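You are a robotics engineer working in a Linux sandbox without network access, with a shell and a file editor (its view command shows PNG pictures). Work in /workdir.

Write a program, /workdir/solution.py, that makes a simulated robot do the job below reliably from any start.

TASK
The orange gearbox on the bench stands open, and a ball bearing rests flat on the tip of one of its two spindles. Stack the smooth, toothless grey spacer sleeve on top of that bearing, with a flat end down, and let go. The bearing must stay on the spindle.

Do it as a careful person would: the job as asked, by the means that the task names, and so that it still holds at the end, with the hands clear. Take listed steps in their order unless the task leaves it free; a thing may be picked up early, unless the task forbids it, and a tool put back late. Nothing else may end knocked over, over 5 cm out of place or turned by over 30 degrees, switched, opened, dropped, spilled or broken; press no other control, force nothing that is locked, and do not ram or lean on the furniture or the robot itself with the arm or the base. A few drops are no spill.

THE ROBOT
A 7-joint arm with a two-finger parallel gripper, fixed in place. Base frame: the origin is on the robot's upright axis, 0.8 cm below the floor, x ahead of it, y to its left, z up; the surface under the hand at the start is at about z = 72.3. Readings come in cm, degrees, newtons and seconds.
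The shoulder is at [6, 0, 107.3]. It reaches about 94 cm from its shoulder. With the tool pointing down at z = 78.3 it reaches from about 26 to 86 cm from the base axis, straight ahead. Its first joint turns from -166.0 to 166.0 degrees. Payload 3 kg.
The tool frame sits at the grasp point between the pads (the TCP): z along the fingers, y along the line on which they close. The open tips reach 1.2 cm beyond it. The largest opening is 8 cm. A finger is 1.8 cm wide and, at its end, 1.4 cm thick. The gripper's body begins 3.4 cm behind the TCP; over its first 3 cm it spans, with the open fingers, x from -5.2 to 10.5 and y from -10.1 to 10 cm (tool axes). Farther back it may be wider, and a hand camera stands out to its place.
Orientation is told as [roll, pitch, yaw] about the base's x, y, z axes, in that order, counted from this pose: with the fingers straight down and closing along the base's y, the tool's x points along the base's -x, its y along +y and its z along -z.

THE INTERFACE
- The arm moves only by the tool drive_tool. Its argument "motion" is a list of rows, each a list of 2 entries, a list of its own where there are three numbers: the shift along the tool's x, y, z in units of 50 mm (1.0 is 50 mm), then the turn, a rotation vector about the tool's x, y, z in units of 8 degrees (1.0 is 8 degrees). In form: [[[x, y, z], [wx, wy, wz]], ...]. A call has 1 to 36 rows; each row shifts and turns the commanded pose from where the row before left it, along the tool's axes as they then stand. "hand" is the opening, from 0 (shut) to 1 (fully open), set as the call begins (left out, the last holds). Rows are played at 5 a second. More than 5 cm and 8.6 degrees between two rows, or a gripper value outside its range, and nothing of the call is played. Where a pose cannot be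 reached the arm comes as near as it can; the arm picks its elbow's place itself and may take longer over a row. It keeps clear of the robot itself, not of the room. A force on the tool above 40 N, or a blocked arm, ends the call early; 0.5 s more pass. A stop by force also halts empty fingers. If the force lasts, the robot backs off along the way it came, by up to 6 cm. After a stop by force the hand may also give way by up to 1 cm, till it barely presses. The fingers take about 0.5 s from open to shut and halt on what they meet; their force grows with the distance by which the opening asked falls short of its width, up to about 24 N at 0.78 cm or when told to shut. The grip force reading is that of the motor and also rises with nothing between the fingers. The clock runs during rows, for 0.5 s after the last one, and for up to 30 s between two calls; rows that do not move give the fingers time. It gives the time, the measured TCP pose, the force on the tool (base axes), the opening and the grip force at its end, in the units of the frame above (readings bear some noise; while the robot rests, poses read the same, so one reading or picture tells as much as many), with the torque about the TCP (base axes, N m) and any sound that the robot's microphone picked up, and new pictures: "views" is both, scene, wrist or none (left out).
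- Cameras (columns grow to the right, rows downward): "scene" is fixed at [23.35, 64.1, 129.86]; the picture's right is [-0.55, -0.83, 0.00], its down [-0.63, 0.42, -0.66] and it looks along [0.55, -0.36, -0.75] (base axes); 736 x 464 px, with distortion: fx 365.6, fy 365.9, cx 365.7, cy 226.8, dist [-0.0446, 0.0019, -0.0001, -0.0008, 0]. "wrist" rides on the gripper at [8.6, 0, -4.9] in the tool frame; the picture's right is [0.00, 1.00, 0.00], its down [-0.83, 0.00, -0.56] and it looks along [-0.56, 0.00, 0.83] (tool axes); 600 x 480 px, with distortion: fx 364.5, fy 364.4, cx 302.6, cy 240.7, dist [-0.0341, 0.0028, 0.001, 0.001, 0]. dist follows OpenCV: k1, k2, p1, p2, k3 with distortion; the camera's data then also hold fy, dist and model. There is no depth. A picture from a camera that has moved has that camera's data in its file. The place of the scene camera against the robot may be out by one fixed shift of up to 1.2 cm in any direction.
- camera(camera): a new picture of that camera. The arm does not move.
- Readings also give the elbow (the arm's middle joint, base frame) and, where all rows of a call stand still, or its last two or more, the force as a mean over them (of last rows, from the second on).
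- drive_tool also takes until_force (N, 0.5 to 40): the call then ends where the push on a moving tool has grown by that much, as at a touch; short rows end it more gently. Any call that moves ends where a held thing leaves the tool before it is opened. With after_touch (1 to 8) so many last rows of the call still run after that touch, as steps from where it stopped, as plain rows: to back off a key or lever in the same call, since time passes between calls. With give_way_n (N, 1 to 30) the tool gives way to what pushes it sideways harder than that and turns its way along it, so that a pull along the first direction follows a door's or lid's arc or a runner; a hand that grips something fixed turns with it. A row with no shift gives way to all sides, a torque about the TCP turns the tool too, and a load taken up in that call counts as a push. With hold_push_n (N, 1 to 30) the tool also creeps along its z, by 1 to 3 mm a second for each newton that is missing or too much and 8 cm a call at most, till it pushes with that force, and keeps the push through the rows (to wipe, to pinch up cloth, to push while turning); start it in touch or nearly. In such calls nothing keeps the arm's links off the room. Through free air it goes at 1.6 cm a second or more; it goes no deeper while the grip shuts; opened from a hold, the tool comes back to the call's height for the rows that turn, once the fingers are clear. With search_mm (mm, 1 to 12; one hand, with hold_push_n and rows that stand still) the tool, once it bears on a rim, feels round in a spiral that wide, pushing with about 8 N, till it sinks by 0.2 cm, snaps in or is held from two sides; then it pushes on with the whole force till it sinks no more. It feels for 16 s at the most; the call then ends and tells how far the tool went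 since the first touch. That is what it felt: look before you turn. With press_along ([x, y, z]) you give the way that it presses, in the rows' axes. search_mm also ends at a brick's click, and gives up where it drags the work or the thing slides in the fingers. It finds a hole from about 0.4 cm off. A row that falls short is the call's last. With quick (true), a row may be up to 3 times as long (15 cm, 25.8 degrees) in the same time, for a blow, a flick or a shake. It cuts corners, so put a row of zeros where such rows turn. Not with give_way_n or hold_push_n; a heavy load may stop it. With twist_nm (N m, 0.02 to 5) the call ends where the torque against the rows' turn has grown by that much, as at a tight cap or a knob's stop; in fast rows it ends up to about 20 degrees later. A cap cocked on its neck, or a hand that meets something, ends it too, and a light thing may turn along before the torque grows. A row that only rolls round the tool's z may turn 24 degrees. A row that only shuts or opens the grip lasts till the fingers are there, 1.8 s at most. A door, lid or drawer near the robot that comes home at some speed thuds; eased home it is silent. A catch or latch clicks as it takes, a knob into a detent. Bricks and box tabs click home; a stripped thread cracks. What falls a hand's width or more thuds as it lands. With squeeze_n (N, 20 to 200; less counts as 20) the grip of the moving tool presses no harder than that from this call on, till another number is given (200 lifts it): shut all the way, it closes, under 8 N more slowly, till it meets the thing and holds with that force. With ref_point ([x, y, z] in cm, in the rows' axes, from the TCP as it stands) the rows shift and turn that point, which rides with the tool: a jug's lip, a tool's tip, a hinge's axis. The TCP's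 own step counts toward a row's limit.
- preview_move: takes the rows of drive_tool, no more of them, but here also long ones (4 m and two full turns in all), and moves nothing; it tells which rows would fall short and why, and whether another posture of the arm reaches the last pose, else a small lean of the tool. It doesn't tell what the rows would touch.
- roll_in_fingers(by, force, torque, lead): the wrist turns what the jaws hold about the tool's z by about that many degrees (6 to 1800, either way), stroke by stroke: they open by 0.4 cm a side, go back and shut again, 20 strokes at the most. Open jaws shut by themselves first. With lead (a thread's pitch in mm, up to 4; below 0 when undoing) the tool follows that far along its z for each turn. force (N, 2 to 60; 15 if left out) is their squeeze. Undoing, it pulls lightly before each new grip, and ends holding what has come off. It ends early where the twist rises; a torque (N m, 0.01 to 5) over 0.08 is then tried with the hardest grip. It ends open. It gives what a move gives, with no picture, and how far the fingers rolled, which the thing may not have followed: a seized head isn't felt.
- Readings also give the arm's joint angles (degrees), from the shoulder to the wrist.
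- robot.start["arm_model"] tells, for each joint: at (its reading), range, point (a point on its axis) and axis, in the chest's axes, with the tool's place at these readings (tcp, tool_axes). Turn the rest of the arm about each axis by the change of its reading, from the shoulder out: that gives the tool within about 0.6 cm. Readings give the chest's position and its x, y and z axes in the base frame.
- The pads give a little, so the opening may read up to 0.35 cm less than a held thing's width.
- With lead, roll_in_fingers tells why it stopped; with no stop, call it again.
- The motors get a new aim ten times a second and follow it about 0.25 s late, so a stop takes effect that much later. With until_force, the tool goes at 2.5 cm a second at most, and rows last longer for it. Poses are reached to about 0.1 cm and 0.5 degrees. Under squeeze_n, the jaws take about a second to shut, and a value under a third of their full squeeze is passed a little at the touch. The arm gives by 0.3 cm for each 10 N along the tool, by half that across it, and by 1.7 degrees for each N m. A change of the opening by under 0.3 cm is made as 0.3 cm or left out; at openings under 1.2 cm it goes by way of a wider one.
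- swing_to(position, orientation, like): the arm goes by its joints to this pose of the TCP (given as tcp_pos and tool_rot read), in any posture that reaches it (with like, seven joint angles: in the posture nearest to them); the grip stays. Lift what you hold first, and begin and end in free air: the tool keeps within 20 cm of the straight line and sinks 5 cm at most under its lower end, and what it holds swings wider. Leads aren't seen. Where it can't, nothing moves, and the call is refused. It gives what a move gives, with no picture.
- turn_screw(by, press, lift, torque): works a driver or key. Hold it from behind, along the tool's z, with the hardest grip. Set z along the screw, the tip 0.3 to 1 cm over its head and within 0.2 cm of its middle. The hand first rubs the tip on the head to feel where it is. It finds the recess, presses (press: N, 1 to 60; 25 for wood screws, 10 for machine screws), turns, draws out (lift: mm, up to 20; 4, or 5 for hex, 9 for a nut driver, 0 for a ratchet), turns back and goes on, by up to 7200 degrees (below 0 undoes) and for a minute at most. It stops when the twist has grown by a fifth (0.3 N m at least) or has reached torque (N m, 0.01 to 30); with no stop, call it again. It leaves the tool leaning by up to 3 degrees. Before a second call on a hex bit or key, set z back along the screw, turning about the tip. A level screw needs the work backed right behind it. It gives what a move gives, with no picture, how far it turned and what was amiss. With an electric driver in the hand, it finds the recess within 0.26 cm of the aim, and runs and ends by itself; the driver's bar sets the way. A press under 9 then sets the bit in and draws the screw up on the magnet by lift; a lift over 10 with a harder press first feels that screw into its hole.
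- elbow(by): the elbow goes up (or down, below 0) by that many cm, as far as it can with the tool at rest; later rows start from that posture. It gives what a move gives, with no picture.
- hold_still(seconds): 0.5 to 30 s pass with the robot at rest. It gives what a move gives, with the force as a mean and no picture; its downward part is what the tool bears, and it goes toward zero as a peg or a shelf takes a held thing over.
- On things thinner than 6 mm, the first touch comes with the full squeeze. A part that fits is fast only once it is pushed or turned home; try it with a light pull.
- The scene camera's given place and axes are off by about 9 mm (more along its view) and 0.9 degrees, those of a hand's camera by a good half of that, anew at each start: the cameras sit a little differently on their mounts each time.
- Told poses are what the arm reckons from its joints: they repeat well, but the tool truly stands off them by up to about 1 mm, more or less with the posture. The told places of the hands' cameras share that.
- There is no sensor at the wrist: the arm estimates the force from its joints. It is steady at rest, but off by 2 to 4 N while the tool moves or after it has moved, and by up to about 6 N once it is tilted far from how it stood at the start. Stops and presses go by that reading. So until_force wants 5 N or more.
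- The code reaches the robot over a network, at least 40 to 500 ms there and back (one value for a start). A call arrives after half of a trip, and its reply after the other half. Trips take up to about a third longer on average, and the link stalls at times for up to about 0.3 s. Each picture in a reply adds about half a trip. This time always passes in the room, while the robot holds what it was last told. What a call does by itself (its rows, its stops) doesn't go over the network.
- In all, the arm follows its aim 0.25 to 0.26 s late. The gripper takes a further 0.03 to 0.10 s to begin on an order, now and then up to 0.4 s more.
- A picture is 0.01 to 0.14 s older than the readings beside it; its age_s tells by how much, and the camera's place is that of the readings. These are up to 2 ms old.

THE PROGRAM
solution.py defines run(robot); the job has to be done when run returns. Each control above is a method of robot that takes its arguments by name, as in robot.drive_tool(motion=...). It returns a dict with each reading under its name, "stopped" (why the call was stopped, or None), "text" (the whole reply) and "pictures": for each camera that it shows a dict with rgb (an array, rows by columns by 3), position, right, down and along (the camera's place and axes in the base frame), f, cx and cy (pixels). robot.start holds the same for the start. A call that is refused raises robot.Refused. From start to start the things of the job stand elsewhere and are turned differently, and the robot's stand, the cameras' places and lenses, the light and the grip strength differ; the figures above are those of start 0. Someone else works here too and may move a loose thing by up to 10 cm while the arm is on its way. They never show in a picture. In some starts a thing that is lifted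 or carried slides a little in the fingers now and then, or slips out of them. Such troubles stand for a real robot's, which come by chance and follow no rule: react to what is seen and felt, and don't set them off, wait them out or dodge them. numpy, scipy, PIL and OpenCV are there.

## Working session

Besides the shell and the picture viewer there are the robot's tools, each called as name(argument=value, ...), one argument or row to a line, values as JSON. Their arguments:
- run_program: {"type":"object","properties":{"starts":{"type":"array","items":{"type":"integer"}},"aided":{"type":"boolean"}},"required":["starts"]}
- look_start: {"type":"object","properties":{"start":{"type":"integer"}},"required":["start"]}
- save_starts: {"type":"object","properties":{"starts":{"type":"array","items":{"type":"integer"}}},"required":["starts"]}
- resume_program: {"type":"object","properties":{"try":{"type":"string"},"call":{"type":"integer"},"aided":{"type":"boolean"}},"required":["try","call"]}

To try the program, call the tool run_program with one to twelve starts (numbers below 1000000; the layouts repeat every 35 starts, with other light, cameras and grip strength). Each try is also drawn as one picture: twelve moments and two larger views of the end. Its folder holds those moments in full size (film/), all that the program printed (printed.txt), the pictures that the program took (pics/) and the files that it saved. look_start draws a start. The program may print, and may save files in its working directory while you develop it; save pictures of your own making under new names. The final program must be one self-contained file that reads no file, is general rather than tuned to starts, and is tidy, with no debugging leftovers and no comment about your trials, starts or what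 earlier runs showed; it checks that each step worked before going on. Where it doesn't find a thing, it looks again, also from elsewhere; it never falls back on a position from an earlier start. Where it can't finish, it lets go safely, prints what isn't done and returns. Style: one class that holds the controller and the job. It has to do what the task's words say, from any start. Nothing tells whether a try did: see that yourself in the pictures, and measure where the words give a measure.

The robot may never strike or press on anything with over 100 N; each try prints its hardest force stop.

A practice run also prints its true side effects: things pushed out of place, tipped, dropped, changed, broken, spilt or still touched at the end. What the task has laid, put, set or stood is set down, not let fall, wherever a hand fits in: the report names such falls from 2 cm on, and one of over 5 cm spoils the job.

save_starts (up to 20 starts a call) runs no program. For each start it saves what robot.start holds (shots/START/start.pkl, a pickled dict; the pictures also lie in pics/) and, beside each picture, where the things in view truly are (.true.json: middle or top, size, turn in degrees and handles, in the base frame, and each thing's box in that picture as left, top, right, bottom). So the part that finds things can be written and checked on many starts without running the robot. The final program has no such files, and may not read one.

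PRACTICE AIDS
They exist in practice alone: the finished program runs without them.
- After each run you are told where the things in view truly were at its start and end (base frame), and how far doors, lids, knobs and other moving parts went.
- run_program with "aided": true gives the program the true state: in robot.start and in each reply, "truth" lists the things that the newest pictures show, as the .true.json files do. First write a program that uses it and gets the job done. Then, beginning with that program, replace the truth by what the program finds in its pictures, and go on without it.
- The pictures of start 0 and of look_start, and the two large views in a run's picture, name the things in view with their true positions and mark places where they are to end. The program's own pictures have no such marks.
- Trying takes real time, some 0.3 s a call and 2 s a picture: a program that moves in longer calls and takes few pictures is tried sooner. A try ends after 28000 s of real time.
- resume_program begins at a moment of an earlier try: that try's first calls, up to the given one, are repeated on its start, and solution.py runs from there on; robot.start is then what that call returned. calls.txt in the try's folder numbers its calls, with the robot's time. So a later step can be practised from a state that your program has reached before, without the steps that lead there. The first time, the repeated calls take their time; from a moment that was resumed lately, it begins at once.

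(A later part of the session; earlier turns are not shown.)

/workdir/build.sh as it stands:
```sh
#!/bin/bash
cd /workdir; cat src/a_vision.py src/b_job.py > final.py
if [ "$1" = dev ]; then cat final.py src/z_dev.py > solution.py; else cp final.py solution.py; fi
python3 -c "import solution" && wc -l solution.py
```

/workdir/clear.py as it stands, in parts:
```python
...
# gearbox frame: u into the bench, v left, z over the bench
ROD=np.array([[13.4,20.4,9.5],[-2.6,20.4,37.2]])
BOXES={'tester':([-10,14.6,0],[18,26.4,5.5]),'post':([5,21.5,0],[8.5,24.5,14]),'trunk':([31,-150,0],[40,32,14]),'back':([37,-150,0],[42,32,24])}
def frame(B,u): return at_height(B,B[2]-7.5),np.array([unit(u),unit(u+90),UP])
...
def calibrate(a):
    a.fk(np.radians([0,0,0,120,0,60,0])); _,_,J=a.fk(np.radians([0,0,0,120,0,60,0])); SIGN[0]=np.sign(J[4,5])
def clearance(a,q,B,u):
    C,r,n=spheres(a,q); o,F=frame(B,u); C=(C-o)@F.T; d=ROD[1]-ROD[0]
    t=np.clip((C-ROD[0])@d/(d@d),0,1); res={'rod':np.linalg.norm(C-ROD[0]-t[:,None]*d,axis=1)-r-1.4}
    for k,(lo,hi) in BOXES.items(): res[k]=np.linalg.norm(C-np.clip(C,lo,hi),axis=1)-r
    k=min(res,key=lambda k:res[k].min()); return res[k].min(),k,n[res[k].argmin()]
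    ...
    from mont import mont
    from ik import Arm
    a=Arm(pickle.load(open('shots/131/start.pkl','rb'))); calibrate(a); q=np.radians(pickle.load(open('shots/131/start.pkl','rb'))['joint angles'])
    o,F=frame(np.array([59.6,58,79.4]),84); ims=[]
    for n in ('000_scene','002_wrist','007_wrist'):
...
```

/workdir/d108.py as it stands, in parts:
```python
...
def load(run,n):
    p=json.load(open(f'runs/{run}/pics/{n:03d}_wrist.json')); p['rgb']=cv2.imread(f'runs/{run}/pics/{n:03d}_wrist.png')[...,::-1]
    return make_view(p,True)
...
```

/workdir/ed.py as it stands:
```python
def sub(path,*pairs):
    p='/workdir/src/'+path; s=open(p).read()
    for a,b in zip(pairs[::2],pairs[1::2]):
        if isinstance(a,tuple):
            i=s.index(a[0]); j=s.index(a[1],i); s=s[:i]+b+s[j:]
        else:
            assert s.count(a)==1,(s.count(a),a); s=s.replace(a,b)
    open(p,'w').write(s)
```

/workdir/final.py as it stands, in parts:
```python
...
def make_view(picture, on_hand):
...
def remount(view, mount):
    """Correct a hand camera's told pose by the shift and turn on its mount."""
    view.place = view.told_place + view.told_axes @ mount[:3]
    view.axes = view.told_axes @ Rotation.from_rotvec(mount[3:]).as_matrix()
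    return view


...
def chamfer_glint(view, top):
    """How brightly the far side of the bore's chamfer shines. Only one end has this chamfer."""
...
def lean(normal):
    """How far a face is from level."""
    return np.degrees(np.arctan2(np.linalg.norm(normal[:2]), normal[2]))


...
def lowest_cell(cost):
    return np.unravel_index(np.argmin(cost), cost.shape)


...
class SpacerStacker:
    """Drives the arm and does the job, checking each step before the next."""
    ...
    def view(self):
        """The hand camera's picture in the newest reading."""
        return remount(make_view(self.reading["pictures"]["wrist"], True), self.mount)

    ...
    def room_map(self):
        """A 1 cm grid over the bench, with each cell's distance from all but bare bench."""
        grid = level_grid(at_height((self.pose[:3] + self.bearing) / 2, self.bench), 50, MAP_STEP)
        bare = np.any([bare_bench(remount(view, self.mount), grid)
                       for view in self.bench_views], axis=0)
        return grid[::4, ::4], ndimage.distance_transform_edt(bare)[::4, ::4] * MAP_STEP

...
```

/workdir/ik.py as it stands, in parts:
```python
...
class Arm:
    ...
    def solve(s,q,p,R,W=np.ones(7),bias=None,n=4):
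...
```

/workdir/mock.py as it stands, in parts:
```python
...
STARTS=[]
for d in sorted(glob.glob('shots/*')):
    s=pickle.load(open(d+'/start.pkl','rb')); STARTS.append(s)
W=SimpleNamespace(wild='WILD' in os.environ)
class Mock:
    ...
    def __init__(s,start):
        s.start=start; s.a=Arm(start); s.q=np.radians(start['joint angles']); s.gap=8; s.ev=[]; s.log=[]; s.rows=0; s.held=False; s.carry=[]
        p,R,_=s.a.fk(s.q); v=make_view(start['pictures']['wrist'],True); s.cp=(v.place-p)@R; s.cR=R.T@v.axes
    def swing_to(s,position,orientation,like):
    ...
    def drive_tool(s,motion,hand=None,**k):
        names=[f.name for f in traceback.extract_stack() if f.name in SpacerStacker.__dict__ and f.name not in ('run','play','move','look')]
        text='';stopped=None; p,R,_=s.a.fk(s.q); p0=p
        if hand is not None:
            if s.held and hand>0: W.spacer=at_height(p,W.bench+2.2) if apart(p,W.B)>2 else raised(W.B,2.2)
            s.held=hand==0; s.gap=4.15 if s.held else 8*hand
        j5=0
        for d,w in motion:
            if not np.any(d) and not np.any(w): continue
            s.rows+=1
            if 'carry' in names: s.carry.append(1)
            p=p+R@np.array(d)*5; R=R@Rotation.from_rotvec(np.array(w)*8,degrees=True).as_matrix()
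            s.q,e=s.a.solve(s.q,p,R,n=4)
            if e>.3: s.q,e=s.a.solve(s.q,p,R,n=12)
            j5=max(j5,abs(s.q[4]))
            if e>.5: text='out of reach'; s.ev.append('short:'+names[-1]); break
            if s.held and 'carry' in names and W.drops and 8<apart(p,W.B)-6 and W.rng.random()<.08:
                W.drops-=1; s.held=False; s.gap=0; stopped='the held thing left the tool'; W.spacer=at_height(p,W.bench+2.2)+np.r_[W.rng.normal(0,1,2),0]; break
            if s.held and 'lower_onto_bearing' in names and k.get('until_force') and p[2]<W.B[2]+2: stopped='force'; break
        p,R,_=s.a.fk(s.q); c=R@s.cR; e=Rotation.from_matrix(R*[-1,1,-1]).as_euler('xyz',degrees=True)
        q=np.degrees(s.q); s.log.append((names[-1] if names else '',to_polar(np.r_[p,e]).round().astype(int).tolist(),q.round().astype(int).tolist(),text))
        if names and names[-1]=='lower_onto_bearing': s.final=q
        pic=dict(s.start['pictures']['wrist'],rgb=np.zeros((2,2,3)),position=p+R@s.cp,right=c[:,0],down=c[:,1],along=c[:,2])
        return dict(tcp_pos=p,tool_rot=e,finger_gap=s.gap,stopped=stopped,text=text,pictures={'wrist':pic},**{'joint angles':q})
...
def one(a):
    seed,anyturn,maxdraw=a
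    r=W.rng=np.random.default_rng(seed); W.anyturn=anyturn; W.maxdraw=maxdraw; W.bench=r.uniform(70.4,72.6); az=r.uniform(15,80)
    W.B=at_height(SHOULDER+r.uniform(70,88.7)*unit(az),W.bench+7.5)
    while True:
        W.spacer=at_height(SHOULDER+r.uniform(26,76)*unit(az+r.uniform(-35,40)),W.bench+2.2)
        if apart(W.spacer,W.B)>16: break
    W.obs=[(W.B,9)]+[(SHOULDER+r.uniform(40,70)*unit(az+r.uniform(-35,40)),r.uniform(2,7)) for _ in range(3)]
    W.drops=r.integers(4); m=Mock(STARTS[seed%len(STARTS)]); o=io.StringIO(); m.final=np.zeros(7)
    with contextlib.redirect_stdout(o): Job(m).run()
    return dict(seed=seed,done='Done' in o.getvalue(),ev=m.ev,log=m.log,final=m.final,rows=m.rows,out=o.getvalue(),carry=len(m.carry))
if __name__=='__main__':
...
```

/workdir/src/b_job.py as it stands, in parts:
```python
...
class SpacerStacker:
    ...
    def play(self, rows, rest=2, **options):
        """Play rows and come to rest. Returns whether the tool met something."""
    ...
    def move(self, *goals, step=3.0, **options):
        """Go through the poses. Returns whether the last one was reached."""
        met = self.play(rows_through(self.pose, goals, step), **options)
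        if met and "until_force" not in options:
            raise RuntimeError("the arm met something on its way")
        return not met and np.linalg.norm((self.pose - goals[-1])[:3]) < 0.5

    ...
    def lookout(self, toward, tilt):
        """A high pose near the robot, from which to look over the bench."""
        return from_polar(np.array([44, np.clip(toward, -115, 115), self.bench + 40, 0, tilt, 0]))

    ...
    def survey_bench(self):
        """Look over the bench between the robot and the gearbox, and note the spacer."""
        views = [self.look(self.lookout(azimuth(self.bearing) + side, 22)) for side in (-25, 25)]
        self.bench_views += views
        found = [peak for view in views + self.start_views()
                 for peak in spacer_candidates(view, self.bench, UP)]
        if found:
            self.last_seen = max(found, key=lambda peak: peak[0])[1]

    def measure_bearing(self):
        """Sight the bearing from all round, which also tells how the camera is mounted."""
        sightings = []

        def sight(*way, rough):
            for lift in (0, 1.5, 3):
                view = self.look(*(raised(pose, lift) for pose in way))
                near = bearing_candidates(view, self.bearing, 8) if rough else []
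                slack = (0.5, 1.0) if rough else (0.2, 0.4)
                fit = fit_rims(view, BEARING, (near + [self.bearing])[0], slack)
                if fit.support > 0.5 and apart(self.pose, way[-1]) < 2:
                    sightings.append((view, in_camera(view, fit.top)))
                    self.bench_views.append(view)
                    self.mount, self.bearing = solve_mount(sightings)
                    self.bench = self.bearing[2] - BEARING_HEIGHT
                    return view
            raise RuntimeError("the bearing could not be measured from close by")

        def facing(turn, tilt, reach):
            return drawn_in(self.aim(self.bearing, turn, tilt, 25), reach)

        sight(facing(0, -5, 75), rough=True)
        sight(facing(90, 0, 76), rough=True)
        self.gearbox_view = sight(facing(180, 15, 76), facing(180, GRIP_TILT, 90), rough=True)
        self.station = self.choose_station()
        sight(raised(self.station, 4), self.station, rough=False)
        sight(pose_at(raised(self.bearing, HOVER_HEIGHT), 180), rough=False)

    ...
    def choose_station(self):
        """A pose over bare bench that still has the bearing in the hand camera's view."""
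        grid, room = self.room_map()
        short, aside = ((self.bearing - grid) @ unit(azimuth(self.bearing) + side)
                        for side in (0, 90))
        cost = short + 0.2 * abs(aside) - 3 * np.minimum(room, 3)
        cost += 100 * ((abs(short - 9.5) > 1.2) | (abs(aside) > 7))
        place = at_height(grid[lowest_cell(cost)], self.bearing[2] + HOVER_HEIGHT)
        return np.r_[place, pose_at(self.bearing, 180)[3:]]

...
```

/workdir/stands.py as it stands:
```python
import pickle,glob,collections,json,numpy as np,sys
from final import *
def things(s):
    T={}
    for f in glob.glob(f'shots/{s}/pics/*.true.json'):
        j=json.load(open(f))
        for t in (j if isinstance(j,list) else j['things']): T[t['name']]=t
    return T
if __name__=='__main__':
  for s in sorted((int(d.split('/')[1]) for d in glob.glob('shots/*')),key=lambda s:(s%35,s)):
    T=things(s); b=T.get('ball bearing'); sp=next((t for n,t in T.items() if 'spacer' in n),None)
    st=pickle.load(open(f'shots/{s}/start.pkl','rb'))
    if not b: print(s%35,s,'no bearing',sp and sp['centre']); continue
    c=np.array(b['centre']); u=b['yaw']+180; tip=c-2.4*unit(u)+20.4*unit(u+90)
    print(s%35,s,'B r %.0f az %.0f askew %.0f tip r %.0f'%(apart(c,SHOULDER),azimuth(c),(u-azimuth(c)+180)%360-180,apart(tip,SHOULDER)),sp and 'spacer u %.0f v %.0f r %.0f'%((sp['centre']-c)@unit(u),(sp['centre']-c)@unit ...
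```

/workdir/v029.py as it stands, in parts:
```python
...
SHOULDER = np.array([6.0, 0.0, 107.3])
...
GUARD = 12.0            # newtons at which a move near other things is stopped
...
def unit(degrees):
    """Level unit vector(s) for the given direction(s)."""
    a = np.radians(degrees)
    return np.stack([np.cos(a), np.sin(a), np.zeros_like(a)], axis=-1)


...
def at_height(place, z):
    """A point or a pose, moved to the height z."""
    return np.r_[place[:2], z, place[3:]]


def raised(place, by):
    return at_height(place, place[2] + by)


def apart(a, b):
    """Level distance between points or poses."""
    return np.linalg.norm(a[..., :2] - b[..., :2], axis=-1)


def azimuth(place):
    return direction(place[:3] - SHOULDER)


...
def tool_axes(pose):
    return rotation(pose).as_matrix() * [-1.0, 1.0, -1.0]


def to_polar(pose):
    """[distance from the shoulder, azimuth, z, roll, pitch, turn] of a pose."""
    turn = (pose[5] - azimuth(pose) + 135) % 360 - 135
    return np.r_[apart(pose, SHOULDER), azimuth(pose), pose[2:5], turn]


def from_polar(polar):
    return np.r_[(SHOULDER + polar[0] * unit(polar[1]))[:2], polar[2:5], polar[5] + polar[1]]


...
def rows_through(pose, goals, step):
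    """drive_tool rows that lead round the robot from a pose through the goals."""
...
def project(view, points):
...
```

View /tmp/a.png

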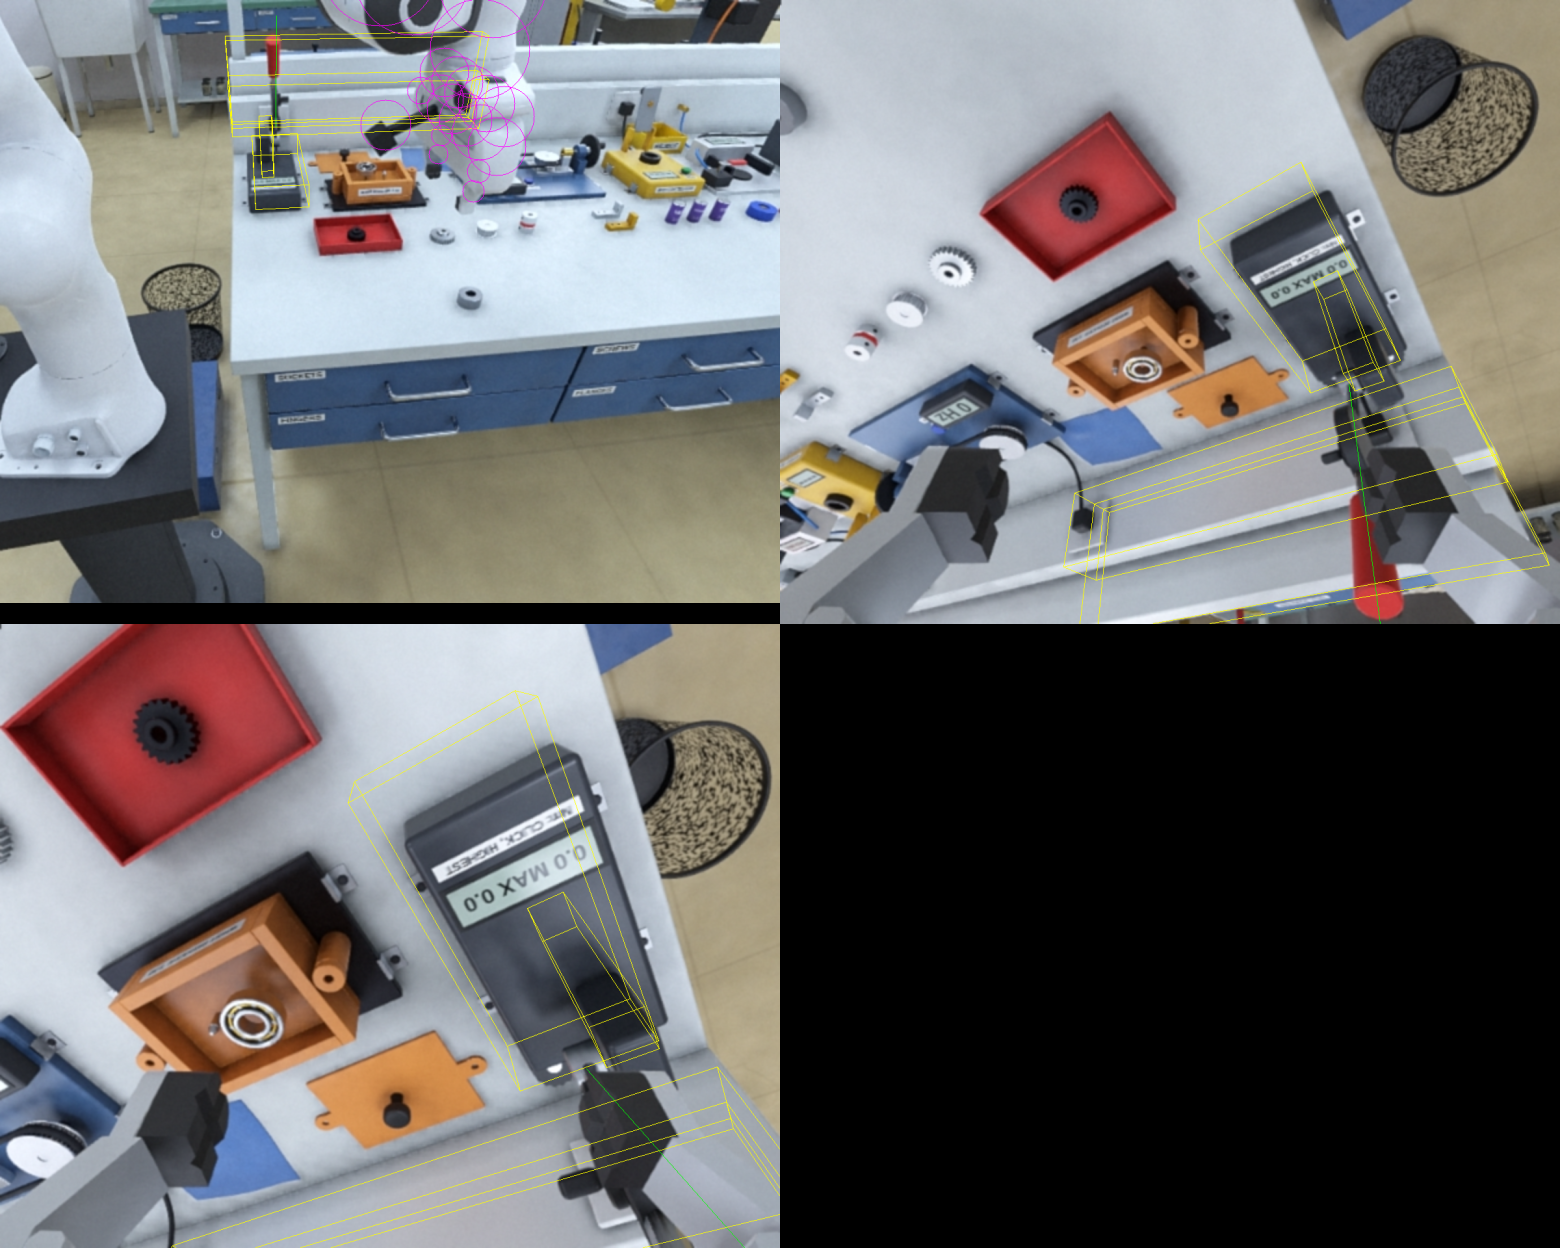

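```bash
cd /workdir && python3 - <<'E'
from clear import *
from d108 import load
v=load('030_start131',2); o,F=frame(np.array([59.6,58,79.4]),84)
for t in (.75,.8,.85,.9,.95): x=ROD[0]+t*(ROD[1]-ROD[0]); print(x.round(1),project(v,o+x@F).round())
E
sed -i 's/\[-2.6,20.4,37.2\]/[-1.0,20.4,34.3]/; s/(\[-10,14.6,0\],\[18,26.4,5.5\])/([-7.5,15.7,0],[18,27,5.5])/; s/(\[5,21.5,0\],\[8.5,24.5,14\])/([7,21.7,0],[12,25,14])/' clear.py
python3 - <<'E'
import re
s=open('/workdir/mock.py').read()
s=s.replace("from ik import Arm\n","from ik import Arm\nimport clear\n")
s=s.replace("for d in sorted(glob.glob('shots/*')):","for d in [f'shots/{i}' for i in range(35)]:")
s=s.replace("s.held=False; s.carry=[]\n","s.held=False; s.carry=[]; s.clr={}; clear.calibrate(s.a)\n")
s=s.replace("            j5=max(j5,abs(s.q[4]))\n","""            c=clear.clearance(s.a,s.q,W.B,W.u); key=(names[-1] if names else 'run')+('(g)' if k.get('until_force') else '')
            if c[0]<s.clr.get(key,[99])[0]: s.clr[key]=(*c,to_polar(np.r_[p,Rotation.from_matrix(R*[-1,1,-1]).as_euler('xyz',degrees=True)])-[apart(W.B,SHOULDER),azimuth(W.B),W.bench,0,0,0])
""")
i=s.index("    W.B=at_height"); j=s.index("    W.drops=")
s=s[:i]+"""    lo,hi=map(float,os.environ.get('ASKEW','-40,-10').split(',')); W.u=az+r.uniform(lo,hi)
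    W.B=at_height(SHOULDER+r.uniform(70 if hi<0 else 76,90)*unit(az),W.bench+7.5); o,F=clear.frame(W.B,W.u)
    tray=np.array([r.uniform(-38,-14),r.uniform(-8,17),0])
    W.obs=[(W.B,8),(o+[0,-8,0]@F,8)]+[(o+[x,21,0]@F,6) for x in (-2,6,14)]+[(o+(tray+[0,y,0])@F,q) for y,q in((3,6.5),(-3,6.5),(-18,2.6),(-28,2.2),(-37,1.5))]+[(o+[2,y,0]@F,9) for y in (-35,-45,-55)]+[(o+[x,130,0]@F,100) for x in (-50,-25,0)]+[(o+[-555,0,0]@F,500)]
    while True:
        W.spacer=o+[r.uniform(-52,-10),r.uniform(-35,28),2.2]@F
        if 26<apart(W.spacer,SHOULDER)<76 and all(apart(W.spacer,c)>q+3 for c,q in W.obs): break
"""+s[j:]
s=s.replace("carry=len(m.carry))","carry=len(m.carry),clr=m.clr,askew=W.u-az,r=apart(W.B,SHOULDER))").replace("; o=io.StringIO()","; o=io.StringIO()")
s+="""    for key in sorted({k for x in R for k in x['clr']}):
        X=sorted((x for x in R if key in x['clr']),key=lambda x:x['clr'][key][0]); x=X[0]; c=x['clr'][key]
        if c[0]<8: print(f"{key:22s} min {c[0]:5.1f} <2: {sum(y['clr'][key][0]<2 for y in X):3d}/{len(X)} {c[1]}-{c[2]} seed {x['seed']} askew {x['askew']:.0f} r {x['r']:.0f} at",c[3].round().astype(int).tolist())
"""
open('/workdir/mock.py','w').write(s)
E
for a in -40,-10 -10,20 30,38; do echo == $a; ASKEW=$a timeout 190 python3 mock.py 60 0.2 0.5; done
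```

```text
[ 1.4 20.4 30.3] [452. 409.]
[ 0.6 20.4 31.7] [454. 422.]
[-0.2 20.4 33. ] [456. 437.]
[-1.  20.4 34.4] [458. 452.]
[-1.8 20.4 35.8] [460. 470.]
== -40,-10
done 56 of 60 first short Counter({'short:measure_bearing': 2, 'short:stack': 1, 'short:lower_onto_bearing': 1}) rows 263.5 carry 40.0
j3 [24. 37. 46. 53.] j5 [56. 72. 73. 85.]
failed [1, 35, 44, 50] short [(1, 'stack'), (35, 'lower_onto_bearing'), (44, 'measure_bearing'), (50, 'measure_bearing')]
carry                  min   2.6 <2:   0/60 tester-hand seed 11 askew -22 r 71 at [-9, 8, 2, 0, 30, 91]
close_on               min   2.4 <2:   0/60 tester-hand seed 11 askew -22 r 71 at [-9, 8, 2, 0, 30, 91]
close_on(g)            min   3.1 <2:   0/60 tester-finger seed 28 askew -17 r 71 at [-1, 24, 5, 0, 30, 181]
empty_hand             min   3.2 <2:   0/37 tester-finger seed 28 askew -17 r 71 at [-1, 24, 7, 0, 14, 181]
fly_to                 min   7.2 <2:   0/60 rod-camera seed 28 askew -17 r 71 at [-9, 13, 16, 0, 8, 180]
fly_to(g)              min   3.1 <2:   0/60 tester-finger seed 28 askew -17 r 71 at [-1, 24, 5, 0, 30, 181]
lower_onto_bearing     min   7.5 <2:   0/60 tester-finger seed 4 askew -11 r 72 at [-8, 5, 11, 0, 30, 175]
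measure_bearing        min   7.6 <2:   0/60 tester-finger seed 4 askew -11 r 72 at [-9, 6, 11, 0, 30, 174]
touch_down(g)          min   2.4 <2:   0/60 tester-hand seed 11 askew -22 r 71 at [-9, 8, 2, 0, 30, 91]
== -10,20
done 55 of 60 first short Counter({'short:fly_to': 2, 'short:measure_bearing': 2, 'short:lower_onto_bearing': 1}) rows 267.0 carry 35.5
j3 [27. 38. 41. 46.] j5 [50. 65. 69. 71.]
failed [1, 35, 44, 50, 53] short [(1, 'fly_to'), (35, 'fly_to'), (44, 'measure_bearing'), (50, 'measure_bearing'), (53, 'lower_onto_bearing')]
__init__               min   3.9 <2:   0/55 rod-hand seed 4 askew 19 r 77 at [-9, 6, 23, 0, 30, 174]
carry                  min  -0.5 <2:   7/58 tester-hand seed 28 askew 13 r 76 at [-17, 20, 2, 0, 30, 70]
close_on               min  -1.0 <2:   4/58 tester-hand seed 28 askew 13 r 76 at [-17, 20, 2, 0, 30, 70]
close_on(g)            min   1.0 <2:   2/58 tester-hand seed 28 askew 13 r 76 at [-17, 20, 4, 0, 30, 70]
empty_hand             min  -2.4 <2:   1/37 rod-wrist seed 35 askew 18 r 89 at [-8, 10, 15, 4, 11, 136]
fly_to                 min  -2.4 <2:   1/60 rod-wrist seed 35 askew 18 r 89 at [-10, 10, 15, 4, 11, 142]
fly_to(g)              min  -2.4 <2:   2/60 rod-wrist seed 35 askew 18 r 89 at [-8, 10, 15, 4, 13, 142]
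lower_onto_bearing     min   4.6 <2:   0/58 tester-finger seed 4 askew 19 r 77 at [-9, 6, 11, 0, 30, 174]
measure_bearing        min   3.6 <2:   0/60 rod-hand seed 4 askew 19 r 77 at [-12, 5, 26, 0, 0, 0]
stack                  min   5.1 <2:   0/58 tester-finger seed 50 askew 6 r 90 at [-8, 5, 11, 0, 30, 175]
touch_down(g)          min  -1.0 <2:   4/58 tester-hand seed 28 askew 13 r 76 at [-17, 20, 2, 0, 30, 70]
untangle               min  -2.4 <2:   1/5 rod-wrist seed 35 askew 18 r 89 at [-10, 10, 15, 4, 12, 142]
== 30,38
done 55 of 60 first short Counter({'short:fly_to': 2, 'short:measure_bearing': 2, 'short:lower_onto_bearing': 1}) rows 251.5 carry 36.0
j3 [27. 38. 43. 45.] j5 [48. 66. 74. 75.]
failed [1, 35, 44, 50, 53] short [(1, 'fly_to'), (35, 'fly_to'), (44, 'measure_bearing'), (50, 'measure_bearing'), (53, 'lower_onto_bearing')]
__init__               min  -1.7 <2:  34/55 rod-hand seed 4 askew 38 r 77 at [-9, 6, 23, 0, 30, 174]
carry                  min  -1.9 <2:  25/58 rod-wrist seed 28 askew 36 r 76 at [-20, 4, 7, 0, 28, 46]
close_on               min  -1.3 <2:  16/58 tester-finger seed 12 askew 32 r 79 at [-13, 6, 2, 0, 30, 151]
close_on(g)            min  -1.3 <2:  15/58 tester-finger seed 25 askew 32 r 81 at [-16, 6, 5, 0, 30, 139]
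empty_hand             min  -2.3 <2:   4/32 rod-wrist seed 35 askew 37 r 89 at [-12, 6, 21, 11, 11, 106]
find_bearing           min   7.9 <2:   0/60 rod-hand seed 11 askew 35 r 76 at [-28, 10, 31, 0, -1, -51]
fly_to                 min  -2.9 <2:  11/60 rod-wrist seed 28 askew 36 r 76 at [-25, 9, 15, 0, 29, 22]
fly_to(g)              min  -2.8 <2:  16/60 rod-wrist seed 28 askew 36 r 76 at [-25, 8, 14, 0, 30, 16]
lower_onto_bearing     min   4.1 <2:   0/58 rod-hand seed 4 askew 38 r 77 at [-8, 5, 11, 0, 30, 175]
lower_onto_bearing(g)  min   7.5 <2:   0/56 rod-bulge seed 53 askew 33 r 89 at [0, 0, 10, 0, 30, 180]
measure_bearing        min  -2.5 <2:  46/60 rod-hand seed 40 askew 38 r 77 at [-14, 7, 27, 0, 2, 0]
set_down(g)            min   3.9 <2:   0/2 tester-hand seed 44 askew 33 r 90 at [-30, 7, 4, 0, 30, 90]
stack                  min   3.3 <2:   0/58 rod-hand seed 50 askew 34 r 90 at [-7, 4, 14, 0, 30, 176]
stack_stands           min   5.2 <2:   0/55 rod-bulge seed 49 askew 33 r 85 at [0, 0, 17, 0, 30, 180]
touch_down(g)          min  -1.3 <2:  16/58 tester-finger seed 12 askew 32 r 79 at [-13, 6, 3, 0, 30, 151]
untangle               min  -2.8 <2:   2/3 rod-wrist seed 35 askew 37 r 89 at [-14, 6, 21, 11, 11, 112]
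```

```bash
cd /workdir && python3 - <<'E'
from ed import sub
sub('b_job.py',
'''for side in (-25, 25)]''','''for side in (25, -25)]''',
'''        sight(facing(0, -5, 75), rough=True)
''','''        self.move(self.lookout(azimuth(self.bearing), -5))
        if not self.move(facing(0, -5, 75), step=1.5, until_force=GUARD):
            raise RuntimeError("the way to the gearbox is blocked")
        sight(facing(0, -5, 75), rough=True)
''',
'''        """Sight the bearing from all round, which also tells how the camera is mounted."""
''','''        """Sight the bearing from all round, which also tells how the camera is mounted.

        Tall fixtures stand beside the gearbox, so the hand feels its way straight out to it.
        """
''',
'''        cost = short + 0.2 * abs(aside) - 3 * np.minimum(room, 3)
''','''        cost = short + 0.2 * abs(aside) - 3 * np.minimum(room, 3)
''')
E
./build.sh; sed -i 's/r.uniform(-52,-10)/r.uniform(-52,float(os.environ.get("UMAX",-10)))/' mock.py
python3 - <<'E'
from mock import *
for s in (1,35,44,50):
    x=one((s,.2,.5)); print(s,round(x['r'],1),round(W.bench,1),[l for l in x['log'] if l[3]][0])
a=Arm(STARTS[0]); print(np.degrees(a.lim).round())
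for z in (70.4,71.5,72.6):
  for tilt in (26,30,34,38):
    q=np.radians([0,40,0,60,0,50,0]); 
    st=STARTS[0]; q=np.radians(st['joint angles']); pose=np.r_[st['tcp_pos'],st['tool_rot']]
    g=lambda r,t=tilt,turn=180:from_polar(np.array([r,30,z+9.45,0,t,turn]))
    q,_=a.play(q,rows_through(pose,[raised(g(70,0,0),15),raised(g(70,8),15),g(80)],3))
    for r in np.arange(80,96,.1):
        q,e=a.solve(q,g(r)[:3],tool_axes(g(r)),n=8)
        if e>.05: break
    print(z,tilt,round(r,1),np.degrees(q).round())
E
python3 - <<'E'
from stands import *
for s in (7796,7030,7065): c=np.array(things(s)['ball bearing']['centre']); print(s,c,apart(c,SHOULDER),np.linalg.norm(c-SHOULDER))
E
```

```text
1045 solution.py
1 89.0 71.5 ('lower_onto_bearing', [89, 77, 81, 0, 30, 180], [77, 84, 0, 30, 0, 36, -180], 'out of reach')
35 88.9 71.1 ('lower_onto_bearing', [89, 45, 81, 0, 30, 180], [45, 83, 0, 31, 0, 36, -180], 'out of reach')
44 89.4 70.7 ('lower_onto_bearing', [89, 32, 82, 0, 30, 180], [28, 85, 14, 28, -18, 38, -176], 'out of reach')
50 89.5 72.1 ('measure_bearing', [89, 69, 83, 0, 30, 180], [66, 82, 11, 30, -14, 39, -177], 'out of reach')
[[-164.  164.]
 [ -99.   99.]
 [-164.  164.]
 [   6.  174.]
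 [-164.  164.]
 [ -33.  179.]
 [-209.  119.]]
70.4 26 87.9 [  28.   86.    7.   27.   -8.   42. -178.]
70.4 30 88.6 [  26.   87.   14.   27.  -17.   37. -176.]
70.4 34 89.2 [  26.   89.   13.   25.  -16.   33. -176.]
70.4 38 89.8 [  29.   88.    5.   28.   -6.   26. -178.]
71.5 26 88.0 [  26.   86.   14.   25.  -17.   44. -177.]
71.5 30 88.8 [  26.   84.   12.   29.  -15.   37. -176.]
71.5 34 89.5 [  29.   87.    4.   26.   -5.   33. -179.]
71.5 38 90.0 [  27.   87.    8.   29.  -11.   27. -177.]
72.6 26 88.2 [  26.   82.   12.   30.  -15.   42. -176.]
72.6 30 89.0 [  26.   83.   12.   30.  -15.   37. -176.]
72.6 34 89.7 [  28.   85.    7.   29.   -9.   33. -178.]
72.6 38 90.2 [  26.   86.   11.   29.  -15.   28. -176.]
7796 [88.1 37.9 77.4] 90.42577066301398 95.24090507759782
7030 [81.8 45.8 79.3] 88.5622944598885 92.88315240128318
7065 [81.8 45.8 78.8] 88.5622944598885 93.03510090283129
```

```bash
cd /workdir && cat > t22.py <<'E'
import pickle,glob
from final import *
G=[]
for f in sorted(glob.glob('runs/028*/log.pkl')+glob.glob('runs/019*/log.pkl')):
    L=pickle.load(open(f,'rb')); F=pickle.load(open(f.replace('log','fits'),'rb'))
    for x in F:
        l=L[x['k']]
        if x['who']=='pick_spacer/refit' and x['sup']>.45 and lean(x['normal'])<5 and x['err']:
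            v=remount(make_view(l['pictures']['wrist'],True),l['mount'])
            G.append((round(l['tool_rot'][1]/6)*6,x['err'][3]>90,chamfer_glint(v,x['top'])))
for t in (30,48):
    for o in (False,True): print(t,o,np.sort([g[2] for g in G if g[:2]==(t,o)]).round(2))
E
python3 t22.py
cat > t23.py <<'E'
import pickle,glob,sys
from final import *
seen=set(); out=[]
for f in sorted(glob.glob('runs/0[23]*/log.pkl'))[::-1]:
    L=pickle.load(open(f,'rb'))
    t=next(t for l in L for t in l.get('truth',[]) if t['name']=='ball bearing'); key=(round(t['centre'][0]),round(t['centre'][1]))
    if key in seen: continue
    seen.add(key)
    P=[l for l in L[1:] if 'wrist' in (l.get('pictures') or {})]
    k=next(i for i,l in enumerate(P) if l['tcp_pos'][2]<90); l=P[k]
    j=SpacerStacker.__new__(SpacerStacker); j.reading=P[k-1]; j.mount=l['mount']; j.bearing=l['B']; j.bench=l['B'][2]-7.5
    j.bench_views=[make_view(p['pictures']['wrist'],True) for p in P[k-6:k]]
    grid,room=j.room_map(); out.append((f.split('/')[1],grid,room,j.bearing,(t['yaw']+360-azimuth(j.bearing))%360-180))
pickle.dump(out,open('/tmp/rooms.pkl','wb'))
E
python3 t23.py
cat > t24.py <<'E'
import pickle
from final import *
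for n,grid,room,B,ask in sorted(pickle.load(open('/tmp/rooms.pkl','rb')),key=lambda x:x[4]):
    short, aside = ((B - grid) @ unit(azimuth(B) + side) for side in (0, 90)); s=''
    for w in (0,1,2,4):
        cost = short + 0.2 * abs(aside) - 3 * np.minimum(room, 3) - w*ndimage.gaussian_filter(room,6)
        cost += 100 * ((abs(short - 9.5) > 1.2) | (abs(aside) > 7)); c=lowest_cell(cost)
        s+=f' | {short[c]:.1f} left {-aside[c]:.1f} room {room[c]:.1f}'
    print(n,round(ask),s)
E
python3 t24.py
```

```text
30 False [0.01 0.04 0.22 0.25 0.38 0.4  0.64 0.66 0.7  0.71 0.77 0.79 0.82 0.82
 0.85 0.85 0.88 0.88 0.89 0.89 0.89 0.9  0.9  0.9  0.9  0.91 0.91 0.93
 0.93 0.93 0.93 0.94 0.95 0.95 0.95 0.96 0.96 0.97 0.98 1.   1.02 1.06]
30 True [0.   0.   0.   0.01 0.01 0.01 0.01 0.02 0.02 0.02 0.02 0.02 0.02 0.02
 0.03 0.04 0.06 0.09]
48 False [0.03 0.09 0.14 0.46 0.52 0.54 0.6  0.62 0.67 0.68 0.72 0.75]
48 True [0.03 0.05 0.05 0.06 0.06 0.08 0.08 0.09 0.1  0.11 0.12]
026_start99 -36  | 8.3 left 6.3 room 2.5 | 10.2 left 5.1 room 3.0 | 10.2 left 5.1 room 3.0 | 10.2 left 5.1 room 3.0
026_start79 -34  | 8.3 left 6.3 room 2.3 | 8.3 left 6.3 room 2.3 | 8.3 left 6.3 room 2.3 | 8.3 left 6.3 room 2.3
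028_start72 -33  | 9.0 left 6.9 room 3.0 | 9.0 left 6.9 room 3.0 | 9.0 left 6.9 room 3.0 | 9.0 left 6.9 room 3.0
028_start71 -32  | 9.6 left 6.3 room 3.5 | 9.6 left 6.3 room 3.5 | 10.5 left 6.8 room 4.5 | 10.5 left 6.8 room 4.5
026_start81 -32  | 9.2 left 6.7 room 3.2 | 9.2 left 6.7 room 3.2 | 9.2 left 6.7 room 3.2 | 9.2 left 6.7 room 3.2
024_start30 -31  | 9.1 left 6.9 room 3.0 | 9.1 left 6.9 room 3.0 | 9.1 left 6.9 room 3.0 | 9.1 left 6.9 room 3.0
028_start94 -31  | 9.0 left 6.8 room 3.2 | 9.0 left 6.8 room 3.2 | 9.0 left 6.8 room 3.2 | 9.0 left 6.8 room 3.2
026_start88 -30  | 9.7 left 6.2 room 3.3 | 9.7 left 6.2 room 3.3 | 9.7 left 6.2 room 3.3 | 9.7 left 6.2 room 3.3
025_start52 -29  | 9.3 left 6.4 room 3.2 | 9.3 left 6.4 room 3.2 | 9.3 left 6.4 room 3.2 | 9.3 left 6.4 room 3.2
026_start91 -29  | 9.3 left 6.7 room 3.5 | 9.3 left 6.7 room 3.5 | 9.3 left 6.7 room 3.5 | 9.3 left 6.7 room 3.5
028_start77 -29  | 9.3 left 6.7 room 3.2 | 9.3 left 6.7 room 3.2 | 9.3 left 6.7 room 3.2 | 10.7 left 6.3 room 4.2
022_start23 -28  | 9.6 left 6.3 room 3.5 | 9.6 left 6.3 room 3.5 | 10.5 left 6.8 room 4.5 | 10.5 left 6.8 room 4.5
024_start10 -28  | 9.1 left 6.9 room 3.2 | 9.1 left 6.9 room 3.2 | 9.1 left 6.9 room 3.2 | 9.1 left 6.9 room 3.2
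028_start89 -27  | 9.8 left 5.7 room 3.0 | 9.8 left 5.7 room 3.0 | 9.8 left 5.7 room 3.0 | 10.3 left 4.9 room 3.2
028_start97 -26  | 9.4 left 6.5 room 3.2 | 9.4 left 6.5 room 3.2 | 9.4 left 6.5 room 3.2 | 10.3 left 7.0 room 4.2
026_start76 -25  | 8.7 left 5.8 room 2.5 | 8.7 left 5.8 room 2.5 | 8.7 left 5.8 room 2.5 | 8.7 left 5.8 room 2.5
028_start108 -25  | 8.8 left 6.2 room 2.2 | 8.8 left 6.2 room 2.2 | 8.8 left 6.2 room 2.2 | 8.8 left 6.2 room 2.2
026_start83 -24  | 8.7 left 6.3 room 2.5 | 8.7 left 6.3 room 2.5 | 8.7 left 6.3 room 2.5 | 8.7 left 6.3 room 2.5
028_start75 -24  | 9.5 left 4.6 room 2.5 | 9.5 left 4.6 room 2.5 | 9.5 left 4.6 room 2.5 | 9.5 left 4.6 room 2.5
026_start86 -23  | 9.5 left 6.8 room 3.2 | 9.5 left 6.8 room 3.2 | 9.5 left 6.8 room 3.2 | 10.3 left 5.0 room 3.3
025_start60 0  | 10.4 left 1.9 room 2.3 | 10.4 left 1.9 room 2.3 | 10.3 left 2.9 room 2.2 | -48.6 left -1.0 room 19.5
026_start78 13  | 10.0 left -4.0 room 2.7 | 10.5 left -6.1 room 3.5 | 10.5 left -6.1 room 3.5 | 10.5 left -6.1 room 3.5
```

```bash
cd /workdir && wc -l src/*.py solution.py
```

```text
   521 src/a_vision.py
   524 src/b_job.py
    28 src/y_hook.py
    38 src/z_dev.py
  1045 solution.py
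  2156 total
```

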